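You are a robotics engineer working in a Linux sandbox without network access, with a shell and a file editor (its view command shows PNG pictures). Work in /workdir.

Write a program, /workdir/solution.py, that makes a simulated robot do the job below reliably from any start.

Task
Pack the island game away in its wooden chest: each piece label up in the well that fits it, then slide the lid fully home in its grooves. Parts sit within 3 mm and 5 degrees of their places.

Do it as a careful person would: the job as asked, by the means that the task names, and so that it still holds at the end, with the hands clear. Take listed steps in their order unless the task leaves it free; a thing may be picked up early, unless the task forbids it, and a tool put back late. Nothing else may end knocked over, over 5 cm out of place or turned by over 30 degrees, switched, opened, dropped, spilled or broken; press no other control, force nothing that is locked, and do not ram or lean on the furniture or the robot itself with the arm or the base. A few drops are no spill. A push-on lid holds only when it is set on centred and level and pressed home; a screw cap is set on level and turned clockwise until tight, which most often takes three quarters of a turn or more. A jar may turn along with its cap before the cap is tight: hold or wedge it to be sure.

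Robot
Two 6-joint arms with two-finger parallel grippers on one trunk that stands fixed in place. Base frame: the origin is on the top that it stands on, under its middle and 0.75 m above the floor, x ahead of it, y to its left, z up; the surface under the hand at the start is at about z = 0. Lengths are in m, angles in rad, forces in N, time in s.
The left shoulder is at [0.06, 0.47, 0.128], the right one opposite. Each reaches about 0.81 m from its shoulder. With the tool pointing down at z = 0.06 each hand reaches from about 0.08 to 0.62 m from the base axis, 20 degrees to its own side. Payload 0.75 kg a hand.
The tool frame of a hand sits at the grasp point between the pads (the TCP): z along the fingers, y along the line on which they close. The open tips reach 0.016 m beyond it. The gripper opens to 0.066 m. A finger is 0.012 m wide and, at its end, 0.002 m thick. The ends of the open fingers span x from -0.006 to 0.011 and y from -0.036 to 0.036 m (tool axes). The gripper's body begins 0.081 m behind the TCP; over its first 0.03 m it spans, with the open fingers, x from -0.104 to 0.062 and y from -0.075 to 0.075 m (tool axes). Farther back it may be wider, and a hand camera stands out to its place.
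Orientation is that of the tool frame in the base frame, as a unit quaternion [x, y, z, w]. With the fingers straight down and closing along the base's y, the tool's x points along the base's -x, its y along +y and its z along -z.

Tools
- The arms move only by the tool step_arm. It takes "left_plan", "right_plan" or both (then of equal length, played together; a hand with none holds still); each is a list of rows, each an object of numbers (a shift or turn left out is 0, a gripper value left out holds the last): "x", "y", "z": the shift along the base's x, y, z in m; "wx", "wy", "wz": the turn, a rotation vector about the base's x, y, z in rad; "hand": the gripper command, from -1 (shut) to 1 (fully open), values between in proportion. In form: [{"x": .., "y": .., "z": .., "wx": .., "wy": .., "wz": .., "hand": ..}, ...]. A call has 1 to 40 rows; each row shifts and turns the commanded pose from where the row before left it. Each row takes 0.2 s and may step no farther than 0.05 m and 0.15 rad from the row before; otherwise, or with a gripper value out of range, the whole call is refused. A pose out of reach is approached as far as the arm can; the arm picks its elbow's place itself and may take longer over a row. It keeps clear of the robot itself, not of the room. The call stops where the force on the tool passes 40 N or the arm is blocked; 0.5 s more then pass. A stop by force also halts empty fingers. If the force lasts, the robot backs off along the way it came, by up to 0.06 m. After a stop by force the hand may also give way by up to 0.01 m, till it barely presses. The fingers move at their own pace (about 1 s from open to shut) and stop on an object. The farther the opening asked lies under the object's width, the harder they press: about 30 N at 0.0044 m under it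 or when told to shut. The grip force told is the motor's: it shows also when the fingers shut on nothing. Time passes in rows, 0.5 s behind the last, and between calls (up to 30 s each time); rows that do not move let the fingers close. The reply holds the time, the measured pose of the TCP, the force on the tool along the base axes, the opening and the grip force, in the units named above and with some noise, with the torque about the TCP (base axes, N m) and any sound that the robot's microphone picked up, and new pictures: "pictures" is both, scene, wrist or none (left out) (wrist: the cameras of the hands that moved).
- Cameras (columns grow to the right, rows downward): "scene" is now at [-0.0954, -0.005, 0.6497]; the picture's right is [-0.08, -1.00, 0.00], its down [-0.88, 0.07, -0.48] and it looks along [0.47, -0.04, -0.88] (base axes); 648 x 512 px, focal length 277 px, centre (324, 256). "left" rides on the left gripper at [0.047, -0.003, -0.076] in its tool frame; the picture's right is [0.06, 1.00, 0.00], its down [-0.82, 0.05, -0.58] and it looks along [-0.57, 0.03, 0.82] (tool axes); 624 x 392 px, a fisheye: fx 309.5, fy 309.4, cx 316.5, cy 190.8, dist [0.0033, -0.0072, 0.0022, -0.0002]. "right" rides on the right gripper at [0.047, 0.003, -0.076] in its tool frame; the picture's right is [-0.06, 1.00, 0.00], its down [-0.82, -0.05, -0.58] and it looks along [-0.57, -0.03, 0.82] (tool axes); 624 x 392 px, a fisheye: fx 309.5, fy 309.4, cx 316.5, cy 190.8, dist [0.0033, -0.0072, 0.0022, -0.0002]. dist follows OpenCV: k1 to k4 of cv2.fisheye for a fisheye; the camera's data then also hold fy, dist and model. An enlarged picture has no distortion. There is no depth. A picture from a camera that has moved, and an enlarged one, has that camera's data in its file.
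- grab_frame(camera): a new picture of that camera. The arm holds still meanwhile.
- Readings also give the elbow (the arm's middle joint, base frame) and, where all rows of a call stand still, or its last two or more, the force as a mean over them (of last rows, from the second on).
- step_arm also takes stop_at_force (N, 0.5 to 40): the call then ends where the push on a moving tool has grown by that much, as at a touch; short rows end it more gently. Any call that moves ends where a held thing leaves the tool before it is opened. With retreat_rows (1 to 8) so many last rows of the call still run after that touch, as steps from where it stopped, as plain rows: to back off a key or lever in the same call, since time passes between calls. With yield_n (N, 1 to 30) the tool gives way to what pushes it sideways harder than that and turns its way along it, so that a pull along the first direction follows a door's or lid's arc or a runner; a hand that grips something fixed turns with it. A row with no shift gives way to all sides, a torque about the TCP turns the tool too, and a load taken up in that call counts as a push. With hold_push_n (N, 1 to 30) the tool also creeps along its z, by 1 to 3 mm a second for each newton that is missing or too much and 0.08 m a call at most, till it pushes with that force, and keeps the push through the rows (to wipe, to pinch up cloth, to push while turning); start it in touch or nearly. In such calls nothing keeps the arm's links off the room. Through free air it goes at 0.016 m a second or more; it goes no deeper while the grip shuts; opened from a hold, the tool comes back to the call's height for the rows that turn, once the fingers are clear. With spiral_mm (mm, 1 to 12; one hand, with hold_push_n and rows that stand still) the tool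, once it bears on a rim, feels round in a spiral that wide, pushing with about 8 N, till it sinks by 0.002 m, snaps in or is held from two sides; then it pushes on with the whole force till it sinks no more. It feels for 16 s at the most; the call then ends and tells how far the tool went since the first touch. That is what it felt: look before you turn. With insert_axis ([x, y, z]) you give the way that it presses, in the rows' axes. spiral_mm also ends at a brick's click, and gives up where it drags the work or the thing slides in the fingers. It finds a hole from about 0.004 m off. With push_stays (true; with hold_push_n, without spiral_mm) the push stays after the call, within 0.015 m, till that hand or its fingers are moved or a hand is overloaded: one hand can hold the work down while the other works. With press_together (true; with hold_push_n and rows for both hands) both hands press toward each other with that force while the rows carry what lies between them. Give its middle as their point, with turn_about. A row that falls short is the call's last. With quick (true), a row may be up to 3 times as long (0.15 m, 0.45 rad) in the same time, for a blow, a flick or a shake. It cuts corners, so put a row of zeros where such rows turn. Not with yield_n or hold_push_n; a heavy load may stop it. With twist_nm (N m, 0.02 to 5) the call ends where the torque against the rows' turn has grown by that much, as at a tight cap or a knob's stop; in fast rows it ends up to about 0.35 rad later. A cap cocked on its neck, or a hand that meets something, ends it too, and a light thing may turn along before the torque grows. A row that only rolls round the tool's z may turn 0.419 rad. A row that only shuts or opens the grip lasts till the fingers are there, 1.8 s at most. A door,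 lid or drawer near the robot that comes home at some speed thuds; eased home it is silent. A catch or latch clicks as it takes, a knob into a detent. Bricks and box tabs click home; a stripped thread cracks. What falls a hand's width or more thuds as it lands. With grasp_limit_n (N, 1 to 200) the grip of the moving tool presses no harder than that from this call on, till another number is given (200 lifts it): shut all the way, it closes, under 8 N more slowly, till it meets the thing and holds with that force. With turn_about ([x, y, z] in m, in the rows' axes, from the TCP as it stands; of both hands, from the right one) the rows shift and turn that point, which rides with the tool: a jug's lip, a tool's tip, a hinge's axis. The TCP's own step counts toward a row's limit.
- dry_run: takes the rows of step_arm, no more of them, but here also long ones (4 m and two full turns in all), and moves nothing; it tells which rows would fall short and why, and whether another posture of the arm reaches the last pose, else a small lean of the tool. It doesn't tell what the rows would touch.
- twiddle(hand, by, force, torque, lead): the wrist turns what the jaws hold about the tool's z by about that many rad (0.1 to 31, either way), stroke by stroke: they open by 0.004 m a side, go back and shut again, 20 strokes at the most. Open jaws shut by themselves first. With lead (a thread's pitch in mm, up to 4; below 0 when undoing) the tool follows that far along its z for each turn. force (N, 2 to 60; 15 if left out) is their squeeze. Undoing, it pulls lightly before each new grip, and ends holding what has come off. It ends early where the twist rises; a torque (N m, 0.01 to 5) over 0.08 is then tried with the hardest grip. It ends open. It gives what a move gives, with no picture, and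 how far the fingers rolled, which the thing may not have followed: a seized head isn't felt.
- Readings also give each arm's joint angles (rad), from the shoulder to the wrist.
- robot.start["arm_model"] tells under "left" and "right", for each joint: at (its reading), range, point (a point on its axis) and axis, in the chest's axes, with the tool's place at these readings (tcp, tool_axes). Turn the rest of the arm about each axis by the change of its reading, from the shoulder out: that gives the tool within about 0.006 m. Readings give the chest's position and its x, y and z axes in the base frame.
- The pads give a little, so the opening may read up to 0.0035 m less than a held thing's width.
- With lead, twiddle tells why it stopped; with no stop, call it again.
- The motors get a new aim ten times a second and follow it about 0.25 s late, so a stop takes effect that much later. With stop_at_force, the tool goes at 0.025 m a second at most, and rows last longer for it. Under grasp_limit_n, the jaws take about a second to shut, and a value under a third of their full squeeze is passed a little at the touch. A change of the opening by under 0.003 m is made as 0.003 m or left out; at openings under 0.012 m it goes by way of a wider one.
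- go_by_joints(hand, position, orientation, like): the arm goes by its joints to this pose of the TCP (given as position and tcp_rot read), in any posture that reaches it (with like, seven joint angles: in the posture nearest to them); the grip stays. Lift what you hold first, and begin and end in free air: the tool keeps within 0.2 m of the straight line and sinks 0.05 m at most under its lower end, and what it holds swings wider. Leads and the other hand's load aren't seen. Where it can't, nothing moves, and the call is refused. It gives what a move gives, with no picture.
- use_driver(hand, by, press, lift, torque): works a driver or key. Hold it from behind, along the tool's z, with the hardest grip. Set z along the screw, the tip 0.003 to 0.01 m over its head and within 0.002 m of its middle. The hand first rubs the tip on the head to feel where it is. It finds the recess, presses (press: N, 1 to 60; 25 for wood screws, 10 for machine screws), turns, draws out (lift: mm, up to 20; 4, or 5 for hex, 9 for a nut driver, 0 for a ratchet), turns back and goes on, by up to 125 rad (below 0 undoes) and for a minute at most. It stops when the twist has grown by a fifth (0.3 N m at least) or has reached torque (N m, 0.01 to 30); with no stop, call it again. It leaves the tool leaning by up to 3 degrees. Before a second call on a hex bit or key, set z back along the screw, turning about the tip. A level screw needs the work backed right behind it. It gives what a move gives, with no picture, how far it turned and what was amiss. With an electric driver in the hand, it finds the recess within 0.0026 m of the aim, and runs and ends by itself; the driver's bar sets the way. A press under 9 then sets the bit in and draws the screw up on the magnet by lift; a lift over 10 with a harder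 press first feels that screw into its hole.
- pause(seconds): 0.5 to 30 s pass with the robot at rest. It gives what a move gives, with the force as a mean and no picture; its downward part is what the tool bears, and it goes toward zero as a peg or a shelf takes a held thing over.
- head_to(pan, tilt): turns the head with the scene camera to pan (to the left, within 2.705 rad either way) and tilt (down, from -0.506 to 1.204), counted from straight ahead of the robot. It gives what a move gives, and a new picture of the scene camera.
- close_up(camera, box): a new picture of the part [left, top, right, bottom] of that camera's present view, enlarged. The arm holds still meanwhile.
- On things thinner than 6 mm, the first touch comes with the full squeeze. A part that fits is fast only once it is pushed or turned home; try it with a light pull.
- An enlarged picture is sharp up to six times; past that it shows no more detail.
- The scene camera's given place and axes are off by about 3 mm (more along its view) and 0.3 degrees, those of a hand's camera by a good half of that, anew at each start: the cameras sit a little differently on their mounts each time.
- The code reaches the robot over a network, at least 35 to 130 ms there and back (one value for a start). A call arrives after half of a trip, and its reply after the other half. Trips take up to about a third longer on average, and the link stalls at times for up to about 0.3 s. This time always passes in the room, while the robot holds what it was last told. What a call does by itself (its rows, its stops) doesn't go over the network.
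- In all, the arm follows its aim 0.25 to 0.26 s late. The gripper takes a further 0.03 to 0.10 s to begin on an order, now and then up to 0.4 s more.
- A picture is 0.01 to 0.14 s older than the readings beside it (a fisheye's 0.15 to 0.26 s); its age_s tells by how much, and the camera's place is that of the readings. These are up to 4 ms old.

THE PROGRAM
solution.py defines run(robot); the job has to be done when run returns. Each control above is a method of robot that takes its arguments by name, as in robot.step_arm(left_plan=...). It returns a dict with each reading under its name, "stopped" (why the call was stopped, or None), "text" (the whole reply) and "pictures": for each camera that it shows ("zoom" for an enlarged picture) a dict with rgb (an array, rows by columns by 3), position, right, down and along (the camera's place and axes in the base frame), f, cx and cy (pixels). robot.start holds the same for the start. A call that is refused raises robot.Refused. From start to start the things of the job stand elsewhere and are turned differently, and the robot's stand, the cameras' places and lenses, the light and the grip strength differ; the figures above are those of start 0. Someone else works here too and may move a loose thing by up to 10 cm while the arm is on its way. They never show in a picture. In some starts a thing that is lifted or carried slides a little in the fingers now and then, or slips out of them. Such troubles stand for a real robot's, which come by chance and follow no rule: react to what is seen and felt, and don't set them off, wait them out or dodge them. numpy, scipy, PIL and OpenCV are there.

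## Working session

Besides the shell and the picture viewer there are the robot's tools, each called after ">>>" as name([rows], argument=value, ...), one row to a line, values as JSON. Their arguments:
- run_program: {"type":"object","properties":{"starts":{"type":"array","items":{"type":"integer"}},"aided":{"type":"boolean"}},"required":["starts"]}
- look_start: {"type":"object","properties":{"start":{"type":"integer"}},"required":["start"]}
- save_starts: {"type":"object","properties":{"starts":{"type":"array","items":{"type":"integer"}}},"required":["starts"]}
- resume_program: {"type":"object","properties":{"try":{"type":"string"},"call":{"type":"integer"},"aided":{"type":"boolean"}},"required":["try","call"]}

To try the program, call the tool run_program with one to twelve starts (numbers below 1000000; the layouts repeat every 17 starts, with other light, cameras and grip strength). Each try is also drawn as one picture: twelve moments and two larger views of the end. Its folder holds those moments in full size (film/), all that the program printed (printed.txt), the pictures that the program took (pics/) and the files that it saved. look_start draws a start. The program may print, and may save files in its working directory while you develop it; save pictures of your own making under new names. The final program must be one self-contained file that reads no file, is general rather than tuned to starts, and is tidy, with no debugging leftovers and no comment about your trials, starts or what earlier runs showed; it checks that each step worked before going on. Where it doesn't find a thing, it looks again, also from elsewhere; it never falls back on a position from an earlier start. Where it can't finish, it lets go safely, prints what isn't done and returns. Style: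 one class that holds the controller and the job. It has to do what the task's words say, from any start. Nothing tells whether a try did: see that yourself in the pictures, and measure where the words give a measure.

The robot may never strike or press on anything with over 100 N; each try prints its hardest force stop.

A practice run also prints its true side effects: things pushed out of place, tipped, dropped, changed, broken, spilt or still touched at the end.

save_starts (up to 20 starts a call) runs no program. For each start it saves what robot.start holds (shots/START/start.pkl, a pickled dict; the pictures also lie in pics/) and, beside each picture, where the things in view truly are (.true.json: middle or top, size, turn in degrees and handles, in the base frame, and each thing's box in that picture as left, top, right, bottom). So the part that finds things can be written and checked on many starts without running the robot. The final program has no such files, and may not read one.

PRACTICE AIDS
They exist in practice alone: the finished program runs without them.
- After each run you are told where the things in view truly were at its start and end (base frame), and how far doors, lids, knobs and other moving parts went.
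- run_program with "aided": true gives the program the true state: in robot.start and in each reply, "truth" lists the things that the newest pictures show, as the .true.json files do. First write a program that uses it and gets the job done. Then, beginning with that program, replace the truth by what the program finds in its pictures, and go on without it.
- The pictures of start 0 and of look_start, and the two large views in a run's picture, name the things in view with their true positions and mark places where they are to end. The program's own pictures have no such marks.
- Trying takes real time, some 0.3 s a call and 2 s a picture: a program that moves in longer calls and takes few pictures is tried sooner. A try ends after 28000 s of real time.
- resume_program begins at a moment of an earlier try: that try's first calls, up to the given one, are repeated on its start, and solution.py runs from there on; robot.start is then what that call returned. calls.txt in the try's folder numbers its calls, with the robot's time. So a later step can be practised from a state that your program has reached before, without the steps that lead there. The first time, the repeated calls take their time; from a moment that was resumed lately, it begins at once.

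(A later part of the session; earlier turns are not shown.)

```bash
cd /workdir && sed -n 1,470p src/p5*.py
```

```text
# ---------------------------------------------------------------- the job

CARRY_HEIGHT = 0.082  # of the lowest point of the hand and its load
OVERSHOOT = shift(0, 0, 0.012)  # a swing ends from above, which leaves the joints' play on one side
RUN_UP, THREADED = 0.045, 0.018  # the lid's nose before the mouth, and surely in the grooves
GRIP_FORCE = 12  # the boxes and the cup give in a harder grip
PAD_GIVE = 1.1 * MM
WIDEST = FULL_GAP - 8 * MM
LEANS = np.array([0, 10, 20, 30, 40, 50, -10, -20, -30, -40, -50]) * DEG
ROW_KEYS = ("x", "y", "z", "wx", "wy", "wz")


def grips(shape, T):
    """Ways to hold a piece that rests at pose T, as (cost, tool pose in the piece's frame, width)."""
    k = np.argmax(abs(T[2, :3]))
    up = np.eye(3)[k] * np.sign(T[2, k])
    if shape.round and k == 2:
        axes = [S[:3, 1] for S in shape.turns]
    elif shape.round:
        up = unit(T[2, :3] * (1, 1, 0))
        axes = [np.cross(up, UP), np.cross(UP, up)]
    else:
        axes = [sign * np.eye(3)[j] for j in range(3) if j != k for sign in (1, -1)]
    result = []
    for axis, lean, shallow in itertools.product(axes, LEANS, (False, True)):
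        width = shape.size[0] if shape.round else breadth(shape, axis)
        if width < WIDEST:
            point = shape.middle + up * (breadth(shape, up) / 2 - (5 + 4.8 * abs(lean)) * MM)
            frame = pose(np.c_[np.cross(axis, -up), axis, -up], point)
            cost = 3.6 * lean ** 2 + (lean < 0) + width * 10 + 4 * shallow
            result.append((cost, frame @ turn(1, -lean) @ shift(-4 * MM, 0, -(8 + 5 * shallow) * MM), width))
    return result


def next_rest(shape, grip):
    """How best to put a piece down with this grip, as (quarter turns still to make, its direction that is up)."""
    options = [(0, UP), (2 * shape.label.any(), -UP)]
    for angle in np.arange(0, 360, 15 if shape.round else 90) * DEG:
        side = turn(2, angle)[:3, 0]
        options.append((1 if breadth(shape, np.cross(side, UP)) < WIDEST else 2, side))
    options = [(turns, up) for turns, up in options if abs(up @ grip[:3, 1]) < 0.2 and up @ grip[:3, 2] < -0.55]
    return min(options, key=lambda option: option[0] + abs(option[1] @ grip[:3, 1]), default=(np.inf, UP))


class Packer:
    """Keeps one estimate of the things, the arms' offsets and the cameras' mounts, and works from it.

    A step that goes wrong raises RuntimeError; the job then regroups and plans afresh.
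    """

    def __init__(self, robot):
        self.robot = robot
        self.state, self.covariance = np.zeros(0), np.zeros((0, 0))
        self.head_slot = self.new_slot(doubt(np.eye(4), 3, 4, 0.3, 0.3))
        self.arms = [self.new_arm(side) for side in SHOULDERS]
        self.chest = self.new_thing("chest", chest_shape())
        self.lid = self.new_thing("lid", lid_shape())
        self.pieces = [self.new_thing(name, piece_shape(name)) for name in PIECES]
        self.things = [self.chest, self.lid] + self.pieces
        self.overview, self.closed, self.chance = None, False, np.random.default_rng(0)
        self.read(robot.start)

    def new_slot(self, covariance):
        self.state = np.r_[self.state, np.zeros(6)]
        self.covariance = block_diag(self.covariance, covariance)
        return slice(len(self.state) - 6, len(self.state))

    def new_thing(self, name, shape):
        return Record(name=name, shape=shape, slot=self.new_slot(np.zeros((6, 6))), base=None, last=None,
                      arm=None, seated=False)

    def new_arm(self, side):
        """The joints' offsets turn the hand by degrees but shift its tip by millimetres only."""
        q = solve_joints(side, shift(0.33, SHOULDERS[side][1] / 4, 0.1) @ DOWN)
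        tip = np.stack([tool_pose(side, q + e * 1e-5)[:3, 3] - tool_pose(side, q)[:3, 3] for e in np.eye(6)], 1)
        tip /= 1e-5 * 7 * MM
        offsets = np.linalg.inv(np.diag((np.array([1.5, 2, 3, 4, 4, 3]) * DEG) ** -2) + tip.T @ tip)
        return Record(side=side, slot=self.new_slot(offsets), mount=self.new_slot(doubt(np.eye(4), 1.7, 1.7, 0.2, 0.2)),
                      joints=None, gap=FULL_GAP, force=None, lag=np.zeros(6), load=None, span=None, troubles=0,
                      calibrated=False, parked=False)

    # ------------------------------------------------------------ what is where

    def read(self, reply):
        for arm in self.arms:
            rotation = Rotation.from_quat(reply[arm.side + "_tcp_rot"]).as_matrix()
            joints = solve_joints(arm.side, pose(rotation, reply[arm.side + "_position"]))
            if arm.joints is not None:
                drift = 0.004 * np.linalg.norm(joints - arm.joints) + 1e-4
                self.covariance[arm.slot, arm.slot] += np.eye(6) * drift ** 2
            arm.joints, arm.gap = joints, reply[arm.side + "_finger_gap"]
            arm.force = np.array(reply[arm.side + "_wrist_force"])

    def tool(self, arm, x=None):
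        return tool_pose(arm.side, arm.joints + (self.state if x is None else x)[arm.slot])

    def where(self, thing, x=None):
        x = self.state if x is None else x
        T = thing.base @ twist(x[thing.slot])
        if thing.arm:
            return self.tool(thing.arm, x) @ T
        return self.where(self.chest, x) @ T if thing.seated else T

    def camera(self, view, x=None):
        x = self.state if x is None else x
        if view.arm:
            side, mount = view.arm.side, HAND_CAMERA @ twist(x[view.arm.mount]) @ inverse(HAND_CAMERA)
            on_tool = inverse(tool_pose(side, view.joints)) @ view.pose
            return tool_pose(side, view.joints + x[view.arm.slot]) @ mount @ on_tool
        eye = shift(*view.pose[:3, 3])
        return eye @ twist(x[self.head_slot]) @ inverse(eye) @ view.pose

    def put(self, thing, T, covariance, arm=None, seated=False):
        """Starts the estimate of a thing afresh at pose T (None: unknown): loose, in a hand or in its well."""
        if thing.arm:
            thing.arm.load = None
        thing.arm, thing.seated = arm, seated
        if arm:
            arm.load = thing
        thing.base = inverse(self.tool(arm) if arm else self.where(self.chest)) @ T if arm or seated else T
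        self.state[thing.slot] = 0
        self.covariance[thing.slot], self.covariance[:, thing.slot] = 0, 0
        self.covariance[thing.slot, thing.slot] = covariance

    def known(self, thing):
        return thing.base is not None and (self.chest.base is not None or not thing.seated)

    def middle(self, thing):
        return apply(self.where(thing), thing.shape.middle)

    def lose(self, thing):
        """Forgets where a thing is, and notes where to look for it first."""
        if self.known(thing):
            thing.last = self.where(thing)
        self.put(thing, None, 0)

    def blocks(self, *leave_out, fixtures=True):
        """Bounding planes of everything known, but for the things to leave out."""
        result = [s.planes for s in FIXTURES] if fixtures else []
        for thing in self.things:
            if self.known(thing) and not any(thing is other for other in leave_out):
                result += [moved_planes(self.where(thing), s.planes) for s in thing.shape.solids]
        return result

    # ------------------------------------------------------------ looking

    def view(self, picture, arm=None):
        """Prepares a picture and masks the robot in it."""
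        view = make_view(picture)
        view.arm, view.joints = arm, arm and arm.joints
        to_camera = inverse(self.camera(view))
        for other in self.arms:
            if other is arm:
                mask_out(view, [apply(to_camera @ self.tool(arm), p) for p in finger_parts(arm.gap)], 4)
            elif not other.parked:
                frames = links(other.side, other.joints + self.state[other.slot])
                parts = [apply(frames[-1], p) for p in finger_parts(other.gap) + BODY_PARTS]
                girth = lattice([-0.04] * 3, [0.04] * 3, 1)
                parts += [np.r_[a[:3, 3] + girth, b[:3, 3] + girth] for a, b in zip(frames[:2], frames[1:3])]
                mask_out(view, [apply(to_camera, p) for p in parts], 3)
        return view

    def relative(self, view, thing, x):
        return inverse(self.camera(view, x)) @ self.where(thing, x)

    def sensitivity(self, view, thing, x):
        back = inverse(self.relative(view, thing, x))
        return np.stack([untwist(back @ self.relative(view, thing, x + 1e-5 * e)) for e in np.eye(len(x))], 1) / 1e-5

    def match(self, view, thing, slack):
        """Best fit of a thing near its expected place, allowing it the slack of having moved."""
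        guess, H = self.relative(view, thing, self.state), self.sensitivity(view, thing, self.state)
        expected = H @ self.covariance @ H.T + np.eye(6) * 1e-10
        back = inverse(self.where(thing))
        blocks = thing.shape.shades + [moved_planes(back, b) for b in self.blocks(thing, fixtures=False)]
        shape = thing.shape
        if thing.arm and thing is not self.lid:
            share = np.clip(1 - (thing.arm.gap + PAD_GIVE) / thing.arm.span, 0, 0.15)
            shape = squeezed(shape, self.grip_on(thing)[:3, 1], share)
        fit = best_fit(view, shape, guess, expected + slack, blocks)
        if fit:
            away = untwist(inverse(guess) @ fit.pose)
            trust = np.linalg.inv(np.eye(6) + fit.information @ lasting_error(fit.pose))
            fit.pull, fit.information = trust @ np.linalg.solve(expected + slack, away), trust @ fit.information
            g = fit.pull + fit.information @ away
            tight, loose = (g @ np.linalg.solve(fit.information + np.linalg.inv(c), g) for c in (expected, expected + slack))
            fit.surprise = loose - tight
        return fit

    def sight(self, view, thing, slack=None):
        """Updates the estimate from a picture of a thing; False if the thing isn't seen there."""
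        if slack is None:
            T = self.where(thing)
            slack = doubt(T, 2, 3, 3, 3, self.tool(thing.arm)[:3, 3]) if thing.arm else doubt(T, 6, 0.1, 0.1, 4)
        fit = self.match(view, thing, slack)
        if not convincing(fit):
            return False
        if fit.surprise > 12:
            self.covariance[thing.slot, thing.slot] += slack
        x, P = self.state, self.covariance
        for _ in range(2):
            H = self.sensitivity(view, thing, x)
            error = untwist(inverse(fit.pose) @ self.relative(view, thing, x))
            gain = P @ H.T @ np.linalg.inv(np.eye(6) + fit.information @ H @ P @ H.T)
            x = self.state + gain @ (fit.pull + fit.information @ (H @ (x - self.state) - error))
        P = P - gain @ fit.information @ H @ P
        self.state, self.covariance = x, (P + P.T) / 2
        return True

    def hunt(self, views, thing):
        """Looks for a loose thing that stands upright anywhere in the pictures; the lid may also lean on something."""
        stances = {"chest": [(0, 0.3, 0.1)], "lid": [(6, 4, 2), (30, 12, 8), (60, 10, 3)]}
        return any(self.hunt_at(views, thing, *stance) for stance in stances.get(thing.name, [(2.5, 2.5, 0.1)]))

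    def hunt_at(self, views, thing, level, height, tilt):
        """Looks for a thing at a level (mm), give or take some height (mm) and tilt (degrees)."""
        shape, options = thing.shape, []
        self.lose(thing)
        others = self.blocks()
        for view in views:
            options += [(score, T, view) for score, T in candidates(view, self.camera(view), shape, level * MM)
                        if clearance(apply(T, shape.middle[None]), others) > 0]
        best, best_merit = None, 0
        for _, T, view in sorted(options, key=lambda option: -option[0])[:5]:
            covariance = doubt(T, max(5, shape.size.max() / 20 / MM), height, tilt, 7)
            self.put(thing, T, covariance)
            fit = self.match(view, thing, 0)
            merit = fit.support * fit.contrast * fit.share ** 2 if convincing(fit) else 0
            if merit > best_merit:
                best, best_merit = (T, covariance, view), merit
        self.put(thing, None, 0)
        if best:
            self.put(thing, *best[:2])
            self.sight(best[2], thing, 0)
        return bool(best)

    def identify(self, views, piece, low, high, needed):
        """Looks within a region for a piece that may lie any way up; so many pictures have to show it."""
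        shape, cameras = piece.shape, [self.camera(view) for view in views]
        self.lose(piece)
        upright = [found for pair in zip(views, cameras) for found in candidates(*pair, shape, 10 * MM)]
        upright = [apply(T, shape.middle) for _, T in sorted(upright, key=lambda found: -found[0])]
        points = np.vstack(upright + [lattice((*low, 0.012), (*high, 0.07), 0.006)])
        room = distances(points, self.blocks())
        possible = ((room > 0.15 * shape.size.min()) & (room < 0.6 * shape.size.max() + 0.01)
                    & (points[:, :2] >= low).all(1) & (points[:, :2] <= high).all(1))
        seeds = [*points[:len(upright)][possible[:len(upright)]][:2], *blobs(views, cameras, shape, points[possible])]
        _, T = max((tumbled(views, cameras, shape, seed) for seed in seeds), key=lambda found: found[0])
        self.put(piece, T, doubt(T, 4, 5, 4, 4))
        showing_it = [view for view in views if convincing(self.match(view, piece, 0))]
        if len(showing_it) < needed or clearance(self.middle(piece)[None], self.blocks(piece)) < 0:
            self.put(piece, None, 0)
            return False
        for view in showing_it:
            self.sight(view, piece, 0)
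        return True

    def zoom(self, points):
        """Enlarged picture from the head of the part of the room round some points."""
        uv = project(self.overview, apply(inverse(self.camera(self.overview)), points))
        size = np.array(self.overview.clear.shape[::-1])
        low, high = np.clip(uv.min(0), 0, size - 20), np.clip(uv.max(0), 20, size)
        box = [int(v) for v in np.r_[low, np.maximum(high, low + 20)]]
        return self.view(self.robot.close_up(camera="scene", box=box)["pictures"]["zoom"])

    def close_look(self, place, radius):
        return self.zoom(lattice(place - (radius, radius, 0.03), place + (radius, radius, 0.03), 1))

    def tiles(self):
        return [self.close_look(np.array([x, y, 0.03]), 0.23) for x in (0.14, 0.5) for y in (0.36, 0, -0.36)]

    def survey(self, things):
        """Finds upright things from the head, with the arms out of the way."""
        for arm in self.arms:
            self.park(arm)
        for pan, tilt in ((0, 1.0), (0.25, 1.1), (-0.25, 0.9)):
            reply = self.robot.head_to(pan=pan, tilt=tilt)
            self.read(reply)
            self.overview = self.view(reply["pictures"]["scene"])
            self.covariance[self.head_slot, self.head_slot] += doubt(np.eye(4), 0.5, 0.5, 0.1, 0.1)
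            tiles = self.tiles()
            for thing in things:
                if not (thing is self.chest and self.hunt([self.overview], thing)):
                    self.hunt(tiles, thing)
            things = [thing for thing in things if not self.known(thing)]
            if not things:
                return

    def look_round(self, place):
        """Pictures of a place: from up to three sides with the nearer hand, and from the head."""
        arm = min(self.arms, key=lambda arm: np.linalg.norm(place - SHOULDERS[arm.side]))
        self.take_turn(arm)
        x, y, _ = place - SHOULDERS[arm.side]
        views, blocks = [], self.blocks()
        for angle in np.arctan2(y, x) + np.array([-120, 0, 120]) * DEG:
            for lean, back in itertools.product((0, 15, 30, -15), (0.07, 0.04, 0.01)):
                T = shift(*place[:2], 0.03) @ turn(2, angle) @ turn(1, -lean * DEG) @ shift(-back, 0, 0.1) @ DOWN
                T = self.raised(T)
                if self.effort(arm, T) < 0.7 and clearance(apply(T, hand_points(FULL_GAP)), blocks) > 0.02:
                    views.append(self.travel(arm, T, gap=FULL_GAP, look=True))
                    break
        self.park(arm)
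        views.append(self.close_look(place, 0.15))
        for view in views:
            self.sight(view, self.chest)
        return views

    def find(self, piece):
        """Looks for a lost piece round the place where it was last, then over the whole table."""
        place = None if piece.last is None else np.r_[apply(piece.last, piece.shape.middle)[:2], 0.03]
        for _ in range(3):
            views = [] if place is None else self.look_round(place)
            if views and self.identify(views, piece, place[:2] - 0.18, place[:2] + 0.18, min(len(views), 2)):
                if np.linalg.norm(self.middle(piece)[:2] - place[:2]) < 0.05:
                    return
            else:
                self.survey([piece])
                if not self.known(piece) and not self.identify(self.tiles(), piece, *TABLE, 1):
                    piece.last = None
                    raise RuntimeError(f"the {piece.name} is not to be seen")
            place = np.r_[self.middle(piece)[:2], 0.03]
            self.lose(piece)
        raise RuntimeError(f"the {piece.name} is not seen clearly")

    def locate(self, view, thing):
        """Confirms a loose thing's place from a hand's picture; a step can't go on if it has moved far."""
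        before = self.middle(thing)
        if not self.sight(view, thing):
            if thing is self.chest:
                self.hunt([view], thing)
            else:
                self.lose(thing)
            raise RuntimeError(f"the {thing.name} is not where it was")
        if np.linalg.norm((self.middle(thing) - before)[:2]) > 20 * MM:
            raise RuntimeError(f"the {thing.name} has moved")

    # ------------------------------------------------------------ moving

    def send(self, arm, steps, look=False, gap=None, rest=1, **options):
        """Plays shifts and turns of the commanded pose; gives the hand's view if asked to look."""
        rows = []
        for step in steps:
            n = int(max(np.linalg.norm(step[:3]) / 0.048, np.linalg.norm(step[3:]) / 0.145)) + 1
            rows += [dict(zip(ROW_KEYS, (step / n).tolist())) for _ in range(n)]
        rows += [dict(x=0.0) for _ in range(rest + look)]
        if gap is not None:
            rows[0]["hand"] = float(np.clip(2 * gap / FULL_GAP - 1, -1, 1))
        arm.parked = False
        for k in range(0, len(rows), 40):
            pictures = "wrist" if look and k + 40 >= len(rows) else "none"
            reply = self.robot.step_arm(**{arm.side + "_plan": rows[k:k + 40]}, pictures=pictures, **options)
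            self.read(reply)
            short = [key for key in reply if key.startswith(arm.side) and "out of reach" in key]
            if reply["stopped"] or short:
                arm.lag = np.zeros(6)
                raise RuntimeError(reply["stopped"] or short[0])
        return self.view(reply["pictures"][arm.side], arm) if look else None

    def follow(self, arm, path, **options):
        """Goes through joint readings, leading each joint by its play."""
        q, steps = arm.joints, []
        command = tool_pose(arm.side, q + arm.lag)
        for goal in path:
            arm.lag, q = np.clip(arm.lag + 8 * (goal - q), -PLAY, PLAY), goal
            steps.append(difference(tool_pose(arm.side, q + arm.lag), command))
            command = tool_pose(arm.side, q + arm.lag)
        return self.send(arm, steps, **options)

    def joints_for(self, arm, T):
        return solve_joints(arm.side, T) - self.state[arm.slot]

    def line(self, arm, start, end, step):
        d = difference(end, start)
        n = int(max(np.linalg.norm(d[:3]) / step, np.linalg.norm(d[3:]) / (4 * step))) + 1
        between = [pose(twist(d * t)[:3, :3] @ start[:3, :3], start[:3, 3] + d[:3] * t) for t in np.arange(1, n + 1) / n]
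        return list(self.joints_for(arm, np.array(between)))

    def go(self, arm, *poses, step=0.015, **options):
        """Moves the tool along straight lines."""
        poses = [self.tool(arm), *poses]
        path = [q for start, end in zip(poses, poses[1:]) for q in self.line(arm, start, end, step)]
        return self.follow(arm, path, **options)

    def nudge(self, arm, move, pivot, **options):
        """One small shift and turn about a point, added to the command as it stands."""
        lever = self.tool(arm)[:3, 3] - pivot
        return self.send(arm, [np.r_[move[:3] + np.cross(move[3:], lever), move[3:]]], rest=0, **options)

    def load_corners(self, arm):
        return arm.load and apply(inverse(self.grip_on(arm.load)), arm.load.shape.corners)

    def raised(self, T, corners=None):
        """Tool pose or poses lifted so that the fingertips and a load's corners (tool frame) clear everything."""
        points = np.r_[[(0, 0, 0.016)], np.zeros((0, 3)) if corners is None else corners]
        lowest = (T[..., 2, :3] @ points.T).min(-1) + T[..., 2, 3]
        result = T.copy()
        result[..., 2, 3] += np.maximum(CARRY_HEIGHT - lowest, 0)
        return result

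    def travel(self, arm, goal, **options):
        """Rises, then swings over everything to a pose above the goal."""
        load = self.load_corners(arm)
        start = self.raised(self.tool(arm), load)
        path = self.line(arm, self.tool(arm), start, 0.02)
        a, b = self.joints_for(arm, np.array([start, OVERSHOOT @ self.raised(goal, load)]))
        n = int(max(abs(b - a) / (0.07, 0.08, 0.12, 0.2, 0.2, 0.2))) + 3
        for t in np.linspace(0, 1, n + 1):
            q = a + (b - a) * t * t * (3 - 2 * t)
            path.append(self.joints_for(arm, self.raised(tool_pose(arm.side, q + self.state[arm.slot]), load)))
        path.append(self.joints_for(arm, self.raised(goal, load)))
        return self.follow(arm, path, **options)

    def park(self, arm):
        if not arm.parked:
            side = np.sign(SHOULDERS[arm.side][1])
            self.travel(arm, shift(0.27, side * 0.62, 0.2) @ turn(2, side * 35 * DEG) @ DOWN, rest=0)
            arm.parked = True

    def take_turn(self, arm):
        """Clears the other arm away; an arm's first turn begins with a look into the chest."""
        for other in self.arms:
            if other is not arm:
                self.park(other)
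        if not arm.calibrated:
            x, y, _ = self.where(self.chest)[:3, 3] - SHOULDERS[arm.side]
            ahead = shift(*SHOULDERS[arm.side][:2], 0.16) @ turn(2, np.arctan2(y, x))
            view = self.travel(arm, ahead @ shift(np.clip(np.hypot(x, y) - 0.03, 0.25, 0.52), 0, 0) @ DOWN,
                               gap=FULL_GAP, look=True)
            self.locate(view, self.chest)
            arm.calibrated = True

    # ------------------------------------------------------------ planning

    def effort(self, arm, T, corners=None):
        """Strain of reaching tool poses and of rising from them."""
        above = OVERSHOOT @ self.raised(T, corners)
        return np.maximum(strain(self.joints_for(arm, T)), strain(self.joints_for(arm, above)))

    def best_seat(self, arm, piece, grip, width):
        """Easiest way into the well with this grip, as (cost, seat in the chest's frame, height of release)."""
        chest, best = self.where(self.chest), (np.inf, None, None)
        if grip[2, 2] > 0 or not -0.15 < -grip[2, 0] < 0.45:
            return best
        seats = piece.shape.seat @ np.array(piece.shape.turns)
        efforts = self.effort(arm, chest @ seats @ grip, apply(inverse(grip), piece.shape.corners))
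        blocks, hand = self.blocks(piece), hand_points(width + 4 * MM)
        for k in np.argsort(efforts):
            for height in (0, 2, 4, 6, 7):
                if efforts[k] + 0.15 * height < best[0]:
                    room = clearance(apply(shift(0, 0, height * MM) @ chest @ seats[k] @ grip, hand), blocks)
                    cost = efforts[k] + 0.15 * height + 0.4 * max(2.5 - room / MM, 0)
                    if room > -0.5 * MM and cost < best[0]:
                        best = cost, seats[k], height * MM
        return best

    def seat_costs(self, arm, piece, options):
        """Cost of seating the piece with each grip; grips that differ by a turn of the piece cost the same."""
        known = {}
        for _, grip, width in options:
            key = (*grip[2].round(4), round(width, 4))
            if key not in known:
                known[key] = self.best_seat(arm, piece, grip, width)[0]
            yield known[key]

    def free_spots(self, piece):
        """Bare, level places away from other things, as points on the table or on a tray."""
        radius = np.linalg.norm(piece.shape.size[:2]) / 2
        to_camera = inverse(self.camera(self.overview))
        disc = np.vstack([at_height(circle(2 * r), 0) for r in np.linspace(0, radius + 0.012, 6)])
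        places, result = at_height(lattice((0.1, -0.4), (0.52, 0.4), 0.025), 0.015), []
```

```bash
cd /workdir && sed -n 471,934p src/p5*.py
```

```text
        for x, y, _ in places[distances(places, self.blocks(piece)[1:]) > radius + 0.03]:
            row, column, _ = pixel_index(self.overview, project(self.overview, apply(to_camera, disc + (x, y, 0))))
            result += [(x, y, z) for colour, z in (("wood", 0), ("grey", 5 * MM))
                       if self.overview.maps[COLOURS.index(colour), row, column].min() > 0.4]
        return np.array(result).reshape(-1, 3)

    def stopovers(self, piece, up):
        """Poses to put the piece down at, with one of its directions up, and the cost of going on from each."""
        yaws = np.array([turn(2, a * 30 * DEG) for a in range(12)])
        spots, rest = self.free_spots(piece), grounded(piece.shape, up)
        poses = (twist(np.c_[spots, 0 * spots])[:, None] @ yaws @ rest).reshape(-1, 4, 4)
        costs = np.full(len(poses), np.inf)
        options = [option for option in grips(piece.shape, rest) if option[0] < (1.1 if up[2] > 0.9 else 4)]
        for arm in self.arms:
            for (cost, grip, _), seating in zip(options, self.seat_costs(arm, piece, options)):
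                onward = min(seating, 6 + 10 * next_rest(piece.shape, grip)[0])
                costs = np.minimum(costs, cost + onward + self.effort(arm, poses @ grip))
        return poses, costs

    def best_stopover(self, arm, piece, grip, width, known):
        """Best place to put the piece down with this grip, as (cost, pose); known keeps what was worked out."""
        turns, up = next_rest(piece.shape, grip)
        if turns == np.inf:
            return np.inf, None
        if tuple(up) not in known:
            known[tuple(up)] = self.stopovers(piece, up)
        poses, onward = known[tuple(up)]
        costs = 10 * turns + onward + self.effort(arm, poses @ grip, apply(inverse(grip), piece.shape.corners))
        blocks, hand = self.blocks(piece), hand_points(width + 12 * MM)
        for k in np.argsort(costs)[:100]:
            points = apply(poses[k] @ grip, hand)
            if costs[k] < np.inf and points[:, 2].min() > 2 * MM and clearance(points, blocks[1:]) > 8 * MM:
                return costs[k], poses[k]
        return np.inf, None

    def best_pick(self, piece):
        """The arm, grip and finger opening that get a piece into its well most easily."""
        T, blocks, plans = self.where(piece), self.blocks(piece), []
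        options = grips(piece.shape, T)
        for arm in self.arms:
            for (cost, grip, width), onward in zip(options, self.seat_costs(arm, piece, options)):
                cost += self.effort(arm, T @ grip, apply(inverse(grip), piece.shape.corners))
                if cost == np.inf:
                    continue
                gaps = [min(width + spare * MM, FULL_GAP) for spare in (16, 10, 6)]
                rooms = [clearance(apply(T @ grip, hand_points(gap)), blocks) for gap in gaps]
                k = np.argmax(np.minimum(rooms, 4 * MM) - 0.7 * MM * np.arange(3))
                if rooms[k] > -3 * MM:
                    cost += np.interp(rooms[k] / MM, (-3, 0, 8), (50, 1.6, 0))
                    plans.append(Record(cost=cost, onward=onward, arm=arm, grip=grip, width=width, gap=gaps[k],
                                        turns=next_rest(piece.shape, grip)[0]))
        if min((plan.cost + plan.onward for plan in plans), default=0) > 6:
            known = {}
            for plan in sorted(plans, key=lambda plan: plan.cost + 10 * plan.turns)[:24]:
                if plan.onward == np.inf:
                    plan.onward = 3 + self.best_stopover(plan.arm, piece, plan.grip, plan.width, known)[0]
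        plans = [plan for plan in plans if plan.onward < np.inf]
        return min(plans, key=lambda plan: plan.cost + plan.onward, default=None)

    def best_stroke(self, piece):
        """An arm and the ends of a level stroke that tips or pushes a piece toward free room; it varies a little."""
        corners, blocks = apply(self.where(piece), piece.shape.corners), self.blocks(piece)
        top = corners[:, 2].max()
        aim, hand, strokes = corners[corners[:, 2] > top - 6 * MM].mean(0), hand_points(0), []
        for angle, depth in itertools.product(np.arange(16) * np.pi / 8, (6 * MM, 12 * MM)):
            frame = shift(*aim[:2], top - depth) @ turn(2, angle)
            along = apply(inverse(frame), corners[corners[:, 2] > top - depth - 8 * MM])[:, 1].min()
            gain = clearance(apply(frame, [(0, 0.035, 0)]), blocks[1:])
            for arm, lean, spin in itertools.product(self.arms, (0, 20, -20), (0, np.pi)):
                hold = turn(2, spin) @ DOWN @ turn(1, lean * DEG) @ shift(-3 * MM, 0, -0.016)
                ends = np.array([frame @ shift(0, y, 0) @ hold for y in (along - 0.01, max(along + 0.025, 0.015))])
                cost = self.effort(arm, ends).max() - 100 * (min(gain, 0.02) + depth) + 2 * self.chance.random()
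                if cost < np.inf and min(clearance(apply(T, hand), blocks) for T in ends) > 0:
                    strokes.append((cost, arm, ends))
        if not strokes:
            self.lose(piece)
            raise RuntimeError(f"no way to take or move the {piece.name}")
        return min(strokes, key=lambda stroke: stroke[0])[1:]

    # ------------------------------------------------------------ the pieces

    def pick(self, thing, plan):
        arm = plan.arm
        view = self.travel(arm, self.where(thing) @ plan.grip, gap=plan.gap, look=True)
        self.locate(view, thing)
        for _ in range(3):
            self.locate(self.go(arm, shift(0, 0, 0.022) @ self.where(thing) @ plan.grip, look=True), thing)
            error = difference(self.where(thing) @ plan.grip, self.tool(arm))
            if np.linalg.norm(error[:2]) < 3 * MM and np.linalg.norm(error[3:]) < 2.5 * DEG:
                break
        self.go(arm, self.where(thing) @ plan.grip, step=0.008)
        if difference(self.where(thing) @ plan.grip, self.tool(arm))[2] < -1.5 * MM:
            self.go(arm, self.where(thing) @ plan.grip)
        self.send(arm, [], gap=0, grasp_limit_n=200 if thing is self.lid else GRIP_FORCE)
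        T, arm.span, arm.troubles = self.where(thing), plan.width, 0
        if not -6 * MM < arm.gap - plan.width < 3 * MM:
            self.send(arm, [], gap=plan.gap)
            self.lose(thing)
            raise RuntimeError(f"missed the {thing.name}")
        thing.last = T
        self.put(thing, T, doubt(T, 1.5, 1, 1.5, 1.5, self.tool(arm)[:3, 3]), arm)

    def dislodge(self, piece):
        """Strokes a piece that can't be gripped where it lies with the shut fingers."""
        arm, (start, end) = self.best_stroke(piece)
        self.take_turn(arm)
        self.sight(self.travel(arm, start, gap=0, look=True), piece)
        self.lose(piece)
        self.go(arm, shift(0, 0, 0.02) @ start, start, end, step=0.005)
        self.go(arm, self.raised(self.tool(arm)))

    def grip_on(self, thing):
        return inverse(self.where(thing)) @ self.tool(thing.arm)

    def check_load(self, view, thing):
        if not self.sight(view, thing):
            if not self.sight(view, thing, doubt(self.where(thing), 4, 7, 9, 6, self.tool(thing.arm)[:3, 3])):
                raise RuntimeError(f"the {thing.name} is not seen in the hand")

    def let_go(self, arm, spare):
        """Opens the fingers and rises straight up; gives the hand's view from there."""
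        self.send(arm, [], gap=arm.gap + spare)
        thing = arm.load
        T = self.where(thing)
        self.put(thing, T, doubt(T, 2, 2, 1, 2))
        return self.go(arm, self.raised(self.tool(arm)), step=0.01, look=True)

    def put_down(self, piece, T):
        arm = piece.arm
        self.check_load(self.travel(arm, T @ self.grip_on(piece), look=True), piece)
        self.go(arm, shift(0, 0, 8 * MM) @ T @ self.grip_on(piece))
        self.go(arm, shift(0, 0, -1 * MM) @ T @ self.grip_on(piece), step=0.005)
        view = self.let_go(arm, 12 * MM)
        self.put(piece, T, doubt(T, 4, 1.5, 0.1, 4))
        self.locate(view, piece)

    def set_down(self, arm):
        """Lowers a load by feel, however it hangs in the fingers: the lid where it lay, a piece on a free spot."""
        thing = arm.load
        if thing is self.lid:
            options = [thing.last @ self.grip_on(thing)]
        else:
            level = pose(self.tool(arm)[:3, :3])
            options = [shift(*spot) @ turn(2, angle * DEG) @ level
                       for spot in self.free_spots(thing) for angle in (0, 45, -45)]
        if options:
            self.travel(arm, min(options, key=lambda T: self.effort(arm, shift(0, 0, 0.03) @ T) + np.linalg.norm(T[:2, 3] - self.tool(arm)[:2, 3])))
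        free = arm.force[2]
        for _ in range(40):
            if self.tool(arm)[2, 3] < 0.024 or arm.force[2] > free + 5:
                break
            self.nudge(arm, np.r_[-4 * MM * UP, 0, 0, 0], np.zeros(3))
        self.let_go(arm, 15 * MM)
        self.lose(thing)

    def seat_pose(self, piece, seat):
        """Where the piece belongs; a round one may keep its turn."""
        T = self.where(self.chest) @ seat
        return T @ turn(2, untwist(inverse(T) @ self.where(piece))[5]) if piece.shape.round else T

    def misfit(self, piece, seat):
        """The move that would seat the piece, how far its foot is off sideways, and the foot's highest point."""
        move, radius = difference(self.seat_pose(piece, seat), self.where(piece)), piece.shape.size[0] / 2
        tilt = np.linalg.norm(move[3:5])
        off = np.linalg.norm(move[:2]) + radius * (0.7 * abs(move[5]) + max(tilt - 1.5 * DEG, 0))
        return move, off, radius * tilt - move[2]

    def check_approach(self, view, piece):
        self.check_load(view, piece)
        self.covariance[self.chest.slot, self.chest.slot] += doubt(np.eye(4), 0.3, 0, 0, 0.1)
        self.locate(view, self.chest)

    def land(self, piece, seat, release):
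        """Steers the foot into its well in small steps, bearing on the rim only lightly; True once it is in."""
        arm, rim = piece.arm, (INSERT_TOP - WELL_FLOOR) * MM
        free, balked, looked = min(arm.force[2], 2), 0, True
        for step in range(60):
            move, off, highest = self.misfit(piece, seat)
            height, push, inside = -move[2], arm.force[2] - free, highest < rim - 1.2 * MM
            done = highest < rim - 4 * MM and (height < release + 1 * MM or push > 4)
            if done and looked:
                return True
            if push > (5 if inside else 2):
                drop = -1.5 * MM * (off > 1.2 * MM or push > 4)
                balked += 1
            elif inside:
                drop = np.clip(height - release, 0, 3 * MM)
            elif off < (0.9 + 0.01 * step) * MM:
                drop = np.clip(height - rim, 1.2 * MM, 3 * MM)
            else:
                drop = np.clip(height - rim - off, -1 * MM * (off > 2 * MM), 3 * MM)
            feel = np.clip(0.2 * balked - 0.6, 0, 1.3) * MM * np.array([np.cos(0.7 * balked), np.sin(0.7 * balked)])
            sideways = np.clip(0.8 * (move[:2] + feel * (not inside)), -2.5 * MM, 2.5 * MM)
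            turning = 0.6 * move[3:] * (abs(move[3:]) > np.array([0.7, 0.7, 0.2]) * DEG)
            looked = done or step % 3 == 2
            view = self.nudge(arm, np.r_[sideways, -drop, turning] * (not done), self.where(piece)[:3, 3], look=looked)
            if looked:
                self.check_approach(view, piece)
        return False

    def insert(self, piece, seat, release):
        arm = piece.arm
        self.check_approach(self.travel(arm, self.where(self.chest) @ seat @ self.grip_on(piece), look=True), piece)
        hover = shift(0, 0, (INSERT_TOP - WELL_FLOOR + 9) * MM) @ self.seat_pose(piece, seat) @ self.grip_on(piece)
        self.check_approach(self.go(arm, shift(0, 0, 0.04) @ hover, hover, step=0.01, look=True), piece)
        if not self.land(piece, seat, release):
            raise RuntimeError(f"the {piece.name} doesn't go into its well")
        view = self.let_go(arm, 5 * MM)
        self.sight(view, self.chest)
        self.confirm_seated(view, piece)

    def sits(self, piece):
        """Whether the piece's top is where it is when the piece stands on the floor of its well."""
        T, corners = inverse(self.where(self.chest) @ piece.shape.seat) @ self.where(piece), piece.shape.corners
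        top = apply(T, corners[corners[:, 2] > 0])
        return (T[2, 2] > np.cos(8 * DEG) and top[:, 2].max() < piece.shape.size[2] + 3 * MM
                and np.linalg.norm(top.mean(0)[:2]) < 2.5 * MM)

    def note_seated(self, piece):
        """From now on the piece's place is reckoned from its well, in the fitting turn nearest to its own."""
        seats = self.where(self.chest) @ piece.shape.seat @ np.array(piece.shape.turns)
        T = seats[(seats * self.where(piece)).sum((1, 2)).argmax()]
        self.put(piece, T, doubt(T, 0.6, 0.5, 0.5, 0.7), seated=True)

    def confirm_seated(self, view, piece):
        self.note_seated(piece)
        if not (self.sight(view, piece, doubt(self.where(piece), 1, 3, 2, 1)) and self.sits(piece)):
            self.lose(piece)
            raise RuntimeError(f"the {piece.name} is not seen sitting in its well")

    def pack(self, piece):
        """One step toward having the piece in its well."""
        if not self.known(piece):
            self.find(piece)
        if not piece.arm:
            if self.where(piece)[2, 2] < -0.5 and not piece.shape.label.any():  # either end may be up
                T = self.where(piece) @ shift(0, 0, piece.shape.size[2]) @ turn(0, np.pi)
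                self.put(piece, T, doubt(T, 3, 3, 2, 2))
            if self.sits(piece):
                return self.note_seated(piece)
            plan = self.best_pick(piece)
            if plan is None:
                return self.dislodge(piece)
            self.take_turn(plan.arm)
            self.pick(piece, plan)
        arm, grip = piece.arm, self.grip_on(piece)
        _, seat, release = self.best_seat(arm, piece, grip, arm.gap)
        if seat is not None:
            return self.insert(piece, seat, release)
        _, spot = self.best_stopover(arm, piece, grip, arm.gap, {})
        if spot is None:
            raise RuntimeError(f"no place to put the {piece.name} down")
        self.put_down(piece, spot)

    def review(self):
        """Checks from the head that what was packed still sits in its well."""
        view = self.look_at_chest()
        for piece in self.pieces:
            if piece.seated:
                self.attempt(self.confirm_seated, view, piece)

    def look_at_chest(self):
        for arm in self.arms:
            self.park(arm)
        view = self.close_look(self.middle(self.chest), 0.14)
        self.locate(view, self.chest)
        return view

    # ------------------------------------------------------------ the lid

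    def lid_place(self, depth, lift=0):
        """Pose of the lid in line with its grooves, its nose so far past the mouth."""
        return self.where(self.chest) @ MOUTH @ shift(-depth, 0, lift) @ inverse(NOSE)

    def lid_depth(self):
        """How far the lid's nose is past the mouth; very far below zero unless it lies in line with the grooves."""
        x, y, z = (inverse(self.where(self.chest) @ MOUTH) @ self.where(self.lid) @ NOSE)[:3, 3]
        return -x if abs(y) < 0.012 and abs(z) < 0.009 else min(-x, -0.03)

    def facing_mouth(self, x, z, lean):
        """Tool pose on the chest's middle line, with the fingertips at x and z and leaning toward the mouth."""
        return self.where(self.chest) @ shift(x, 0, z) @ DOWN @ turn(1, -lean * DEG) @ shift(0, 0, -0.016)

    def find_lid(self):
        """Looks for the lid in the grooves if it was last there, then over the whole table."""
        view, T = self.look_at_chest(), self.lid.last
        if T is not None and T[2, 3] > 0.045:
            self.put(self.lid, T, doubt(T, 8, 2, 2, 2))
            if self.sight(view, self.lid, 0) and self.lid_depth() > 0:
                return
        self.survey([self.lid])
        if not self.known(self.lid):
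            raise RuntimeError("the lid is not to be seen")

    def best_lid_pick(self):
        """The knob is round, so any turn of the hand will do; fingers before and behind it push best."""
        T = self.where(self.lid)
        if T[:3, 0] @ self.where(self.chest)[:3, 0] < 0:
            T = T @ turn(2, np.pi)
            self.put(self.lid, T, doubt(T, 5, 3, 1, 3))
        way = np.array([T, self.lid_place(max(self.lid_depth(), -RUN_UP)), self.lid_place(LID_TRAVEL)])
        blocks, hand, plans = self.blocks(self.lid), hand_points(0.04), []
        for arm, angle, lean in itertools.product(self.arms, np.arange(12) * 30 * DEG, (0, 15, 30)):
            grip = shift(0, 0, 0.0225) @ turn(2, angle) @ DOWN @ turn(1, -lean * DEG) @ shift(-3 * MM, 0, -1 * MM)
            cost = self.effort(arm, way @ grip).sum() + 2 * np.cos(angle) ** 2 + (lean / 30) ** 2
            if cost < np.inf and clearance(apply(T @ grip, hand), blocks) > 0:
                plans.append(Record(cost=cost, arm=arm, grip=grip, width=0.02, gap=0.04))
        if not plans:
            raise RuntimeError("no way to take the lid")
        return min(plans, key=lambda plan: plan.cost)

    def lid_engaged(self, arm):
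        return arm.load is self.lid and self.known(self.chest) and self.lid_depth() > -0.01

    def back_out(self, arm):
        """Draws the lid's nose out of the mouth, if it is in it, so that the lid can be lifted."""
        if self.lid_engaged(arm):
            self.go(arm, shift(*RUN_UP * self.where(self.chest)[:3, 0]) @ self.tool(arm), step=0.008)

    def watch_lid(self, view):
        self.covariance[self.chest.slot, self.chest.slot] += doubt(np.eye(4), 0.3, 0, 0, 0.1)
        if not self.sight(view, self.chest):
            raise RuntimeError("the chest is not where it was")
        self.check_load(view, self.lid)

    def thread(self, arm, helper):
        """Steers the lid's nose into the grooves in small steps, watched from the other hand.

        The straight run-up takes the play out of the joints, and no step goes backward.
        """
        self.back_out(arm)
        self.check_load(self.travel(arm, self.lid_place(-RUN_UP) @ self.grip_on(self.lid), look=True), self.lid)
        view = self.travel(helper, self.facing_mouth(-0.01, 0.125, 35), gap=FULL_GAP, look=True)
        self.locate(view, self.chest)
        self.check_load(view, self.lid)
        self.go(arm, *(self.lid_place(depth, 2 * MM) @ self.grip_on(self.lid) for depth in (-RUN_UP, -0.026)), step=0.008)
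        chest = self.middle(self.chest)
        for step in range(45):
            if step % 3 == 0:
                self.watch_lid(self.view(self.robot.grab_frame(camera=helper.side)["pictures"][helper.side], helper))
                if self.lid_depth() > THREADED + 5 * MM:
                    return
                if np.linalg.norm(self.middle(self.chest) - chest) > 8 * MM:
                    break
            nose = self.where(self.lid) @ NOSE
            depth = -apply(inverse(self.where(self.chest) @ MOUTH), nose[:3, 3])[0]
            move = difference(self.lid_place(depth, np.interp(depth / MM, (3, 12), (2.5, 0.3)) * MM) @ NOSE, nose)
            off = np.linalg.norm(move[:3] * (0.6, 0.6, 1)) + 0.08 * abs(move[3:] @ nose[:3, 0])
            ahead = 3.5 * MM if off < 1.6 * MM or depth > 2 * MM else np.clip(-depth - 3 * MM, 0, 3.5 * MM)
            move[:3] = np.clip(0.7 * move[:3], -2 * MM, 2 * MM) - ahead * self.where(self.chest)[:3, 0]
            self.nudge(arm, move * (1, 1, 1, 0.5, 0.5, 0.5), nose[:3, 3])
        raise RuntimeError("the lid doesn't enter its grooves")

    def slide(self, arm, helper):
        """Pushes the lid along till it goes no farther, with the other hand's fingers behind the chest."""
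        lean = min((45, 35, 55, 25), key=lambda lean: self.effort(helper, self.facing_mouth(-0.125, 0.048, lean)).round())
        self.travel(helper, self.facing_mouth(-0.125, 0.048, lean), gap=FULL_GAP)
        self.go(helper, self.facing_mouth(-0.125, 0.048, lean), self.facing_mouth(-0.114, 0.048, lean), step=0.01)
        for _ in range(12):
            depth = self.lid_depth()
            goal = self.lid_place(min(depth + 0.04, LID_TRAVEL + 5 * MM), 0.3 * MM)
            self.go(arm, goal @ self.grip_on(self.lid), step=0.008)
            self.watch_lid(self.close_look((self.middle(self.chest) + self.middle(self.lid)) / 2, 0.24 - 0.45 * depth))
            if depth > LID_TRAVEL - 1.5 * MM and self.lid_depth() < depth + 0.5 * MM:
                break
        self.go(arm, shift(*3 * MM * self.where(self.chest)[:3, 0]) @ self.tool(arm))
        self.let_go(arm, 0.02)
        self.go(helper, self.facing_mouth(-0.13, 0.048, lean))

    def close_lid(self):
        """One attempt to take the lid, thread it, slide it home and see that it is there."""
        if not self.known(self.lid):
            self.find_lid()
        if not self.lid.arm:
            plan = self.best_lid_pick()
            self.take_turn(plan.arm)
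            self.pick(self.lid, plan)
        arm = self.lid.arm
        helper = next(other for other in self.arms if other is not arm)
        if self.lid_depth() < THREADED:
            self.thread(arm, helper)
        self.slide(arm, helper)
        view, T = self.look_at_chest(), self.lid_place(self.lid_depth())
        self.put(self.lid, T, doubt(T, 3, 0.3, 0.2, 0.5))
        if not self.sight(view, self.lid):
            self.lose(self.lid)
            raise RuntimeError("the lid is not seen in its grooves")
        if self.lid_depth() < LID_TRAVEL - 2 * MM:
            raise RuntimeError("the lid is not home")
        self.closed = True

    # ------------------------------------------------------------ the whole job

    def attempt(self, step, *arguments):
        """Runs a step with the chest's place known, and regroups if it goes wrong."""
        try:
            if not self.known(self.chest):
                self.survey([self.chest])
            if not self.known(self.chest):
                raise RuntimeError("the chest is not to be seen")
            step(*arguments)
        except (RuntimeError, self.robot.Refused) as trouble:
            print(trouble)
            for arm in self.arms:
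                self.safely(self.regroup, arm)

    def safely(self, step, arm):
        try:
            step(arm)
        except (RuntimeError, self.robot.Refused) as trouble:
            print(trouble)

    def regroup(self, arm):
        """Notes a lost load and gets the hand clear; a grip that gives trouble again is given up."""
        if arm.parked:
            return
        self.send(arm, [], rest=4)
        if arm.load and arm.gap < arm.span - 7 * MM:
            self.lose(arm.load)
        arm.troubles += 1
        if arm.load and arm.troubles > 2:
            self.release(arm)
        elif not self.lid_engaged(arm):
            self.go(arm, self.raised(self.tool(arm), self.load_corners(arm)))
        elif self.lid_depth() < THREADED:
            self.back_out(arm)

    def release(self, arm):
        if self.lid_engaged(arm) and self.lid_depth() > THREADED:
            self.let_go(arm, 0.02)
            self.lose(self.lid)
        elif arm.load:
            self.back_out(arm)
            self.set_down(arm)

    def packed(self):
        return all(piece.seated for piece in self.pieces)

    def work(self):
        self.safely(self.survey, self.things)
        for _ in range(3):
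            for piece in self.pieces:
                for _ in range(9):
                    if not piece.seated:
                        self.attempt(self.pack, piece)
                if piece.arm:
                    self.safely(self.release, piece.arm)
            self.attempt(self.review)
            if self.packed():
                break
        for _ in range(7):
            if self.packed() and not self.closed:
                self.attempt(self.close_lid)
        for arm in self.arms:
            self.safely(self.release, arm)
        for arm in self.arms:
            self.safely(self.park, arm)
        undone = [f"the {piece.name} is not in its well" for piece in self.pieces if not piece.seated]
        undone += ["the lid is not home"] * (not self.closed)
        print("Not done: " + "; ".join(undone) if undone else "The game is packed and the lid is home.")


def run(robot):
    Packer(robot).work()
```

>>> run_program(starts=[1,4,126], aided=true)

```text
start 1: the program ran to its end; ended at 2813 s after 632 calls; force stops 1, the hardest at 44 N; side effects: none; picture: runs/019_start1/film.png
truly, at the start (base frame, m): wooden game chest middle [0.305, -0.04, 0.032], turned -90.0 degrees; map tile box middle [0.329, 0.165, 0.025], turned 137.0 degrees; dice cup middle [0.12, 0.215, 0.022], turned 171.0 degrees; sand timer middle [0.296, -0.279, 0.027], turned 3.0 degrees; ship box middle [0.574, 0.335, 0.018], turned 139.0 degrees; tide card box middle [0.415, 0.206, 0.027], turned 144.0 degrees; pawn box middle [0.529, 0.101, 0.017], turned 22.0 degrees; coin tin middle [0.18, -0.106, 0.016], turned 76.0 degrees; sliding lid middle [0.422, -0.307, 0.017], turned -91.0 degrees; parts tray middle [0.34, 0.245, 0.006], turned -90.0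 degrees; parts tray middle [0.374, -0.306, 0.006], turned -91.0 degrees
truly, at the end (base frame, m): wooden game chest middle [0.393, -0.453, 0.032], turned -9.0 degrees; map tile box middle [0.351, -0.408, 0.026], turned 170.0 degrees; dice cup middle [0.469, -0.428, 0.028], turned -108.0 degrees; sand timer middle [0.419, -0.418, 0.028], turned -27.0 degrees; ship box middle [0.316, -0.474, 0.024], turned -9.0 degrees; tide card box middle [0.356, -0.477, 0.033], turned -9.0 degrees; pawn box middle [0.408, -0.49, 0.023], turned 82.0 degrees; coin tin middle [0.461, -0.498, 0.022], turned -15.0 degrees; sliding lid middle [0.646, -0.433, 0.017], turned -9.0 degrees; orange walking shorts middle [0.405, -0.718, 0.027], its own corners (two of the hem, then the upper outer ends) [[0.434, -0.735, 0.001], [0.444, -0.669, 0.001], [0.458, -0.645, 0.044], [0.463, -0.755, 0.012]], the middle of its top edge [0.422, -0.639, 0.053], 22% lying open; folded shorts middle [0.122, -0.751, 0.024], turned -89.0 degrees; folded shorts middle [0.104, -0.766, 0.008], turned -91.0 degrees; parts tray middle [0.34, 0.245, 0.006], turned -90.0 degrees
Not done: the tide card box is not in its well; the lid is not home
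calls 632 real 3069 s seated 6

start 4: the program ran to its end; ended at 3211 s after 671 calls; force stops 0; side effects: none; picture: runs/019_start4/film.png
truly, at the start (base frame, m): wooden game chest middle [0.309, -0.036, 0.032], turned -94.0 degrees; map tile box middle [0.465, 0.014, 0.02], turned 107.0 degrees; dice cup middle [0.534, 0.331, 0.022], turned 2.0 degrees; sand timer middle [0.228, -0.317, 0.027], turned 91.0 degrees; ship box middle [0.354, 0.175, 0.023], turned -30.0 degrees; tide card box middle [0.224, 0.414, 0.022], turned -103.0 degrees; pawn box middle [0.42, 0.285, 0.022], turned -123.0 degrees; coin tin middle [0.266, -0.432, 0.021], turned 49.0 degrees; sliding lid middle [0.392, -0.347, 0.017], turned -92.0 degrees; parts tray middle [0.34, 0.245, 0.006], turned -90.0 degrees; parts tray middle [0.344, -0.345, 0.006], turned -92.0 degrees
truly, at the end (base frame, m): wooden game chest middle [0.42, -0.158, 0.032], turned 46.0 degrees; map tile box middle [0.359, -0.168, 0.026], turned -135.0 degrees; dice cup middle [0.443, -0.083, 0.028], turned 89.0 degrees; sand timer middle [0.406, -0.118, 0.028], turned 50.0 degrees; ship box middle [0.393, -0.234, 0.024], turned -134.0 degrees; tide card box middle [0.42, -0.204, 0.033], turned 46.0 degrees; pawn box middle [0.458, -0.168, 0.023], turned 136.0 degrees; coin tin middle [0.495, -0.13, 0.022], turned -73.0 degrees; sliding lid middle [0.448, -0.429, 0.017], turned -78.0 degrees; orange walking shorts middle [0.397, -0.712, 0.028], its own corners (two of the hem, then the upper outer ends) [[0.434, -0.735, 0.001], [0.426, -0.641, 0.001], [0.44, -0.628, 0.044], [0.463, -0.754, 0.011]], the middle of its top edge [0.406, -0.629, 0.051], 22% lying open; folded shorts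 middle [0.122, -0.751, 0.024], turned -89.0 degrees; folded shorts middle [0.104, -0.766, 0.008], turned -91.0 degrees; parts tray middle [0.402, -0.44, 0.006], turned -78.0 degrees; parts tray middle [0.34, 0.245, 0.006], turned -90.0 degrees
Not done: the tide card box is not in its well; the lid is not home
calls 671 real 3179 s seated 6

start 126: the program ran to its end; ended at 1439 s after 440 calls; force stops 0; side effects: none; picture: runs/019_start126/film.png
truly, at the start (base frame, m): wooden game chest middle [0.304, -0.044, 0.032], turned -97.0 degrees; map tile box middle [0.382, 0.343, 0.025], turned -146.0 degrees; dice cup middle [0.305, 0.202, 0.027], turned 89.0 degrees; sand timer middle [0.276, -0.348, 0.027], turned 3.0 degrees; ship box middle [0.608, 0.201, 0.018], turned 50.0 degrees; tide card box middle [0.442, 0.042, 0.022], turned 168.0 degrees; pawn box middle [0.164, 0.278, 0.017], turned 88.0 degrees; coin tin middle [0.296, -0.463, 0.021], turned 98.0 degrees; sliding lid middle [0.393, -0.335, 0.017], turned -82.0 degrees; parts tray middle [0.376, 0.275, 0.006], turned -85.0 degrees; parts tray middle [0.345, -0.342, 0.006], turned -82.0 degrees
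truly, at the end (base frame, m): wooden game chest middle [0.305, -0.044, 0.032], turned -96.0 degrees; map tile box middle [0.348, 0.001, 0.026], turned 84.0 degrees; dice cup middle [0.334, -0.118, 0.028], turned 3.0 degrees; sand timer middle [0.341, -0.068, 0.028], turned 75.0 degrees; ship box middle [0.281, 0.032, 0.024], turned 84.0 degrees; tide card box middle [0.277, -0.015, 0.028], turned 84.0 degrees; pawn box middle [0.268, -0.062, 0.023], turned -6.0 degrees; coin tin middle [0.263, -0.114, 0.022], turned 93.0 degrees; sliding lid middle [0.304, -0.046, 0.065], turned -96.0 degrees; orange walking shorts middle [0.397, -0.712, 0.028], its own corners (two of the hem, then the upper outer ends) [[0.434, -0.735, 0.001], [0.426, -0.641, 0.001], [0.44, -0.628, 0.044], [0.463, -0.754, 0.011]], the middle of its top edge [0.406, -0.629, 0.051], 22% lying open; folded shorts middle [0.122, -0.751, 0.024], turned -89.0 degrees; folded shorts middle [0.104, -0.766, 0.008], turned -91.0 degrees; parts tray middle [0.345, -0.342, 0.006], turned -82.0 degrees; parts tray middle [0.376, 0.275, 0.006], turned -85.0 degrees
The game is packed and the lid is home.
calls 440 real 1559 s seated 7
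```

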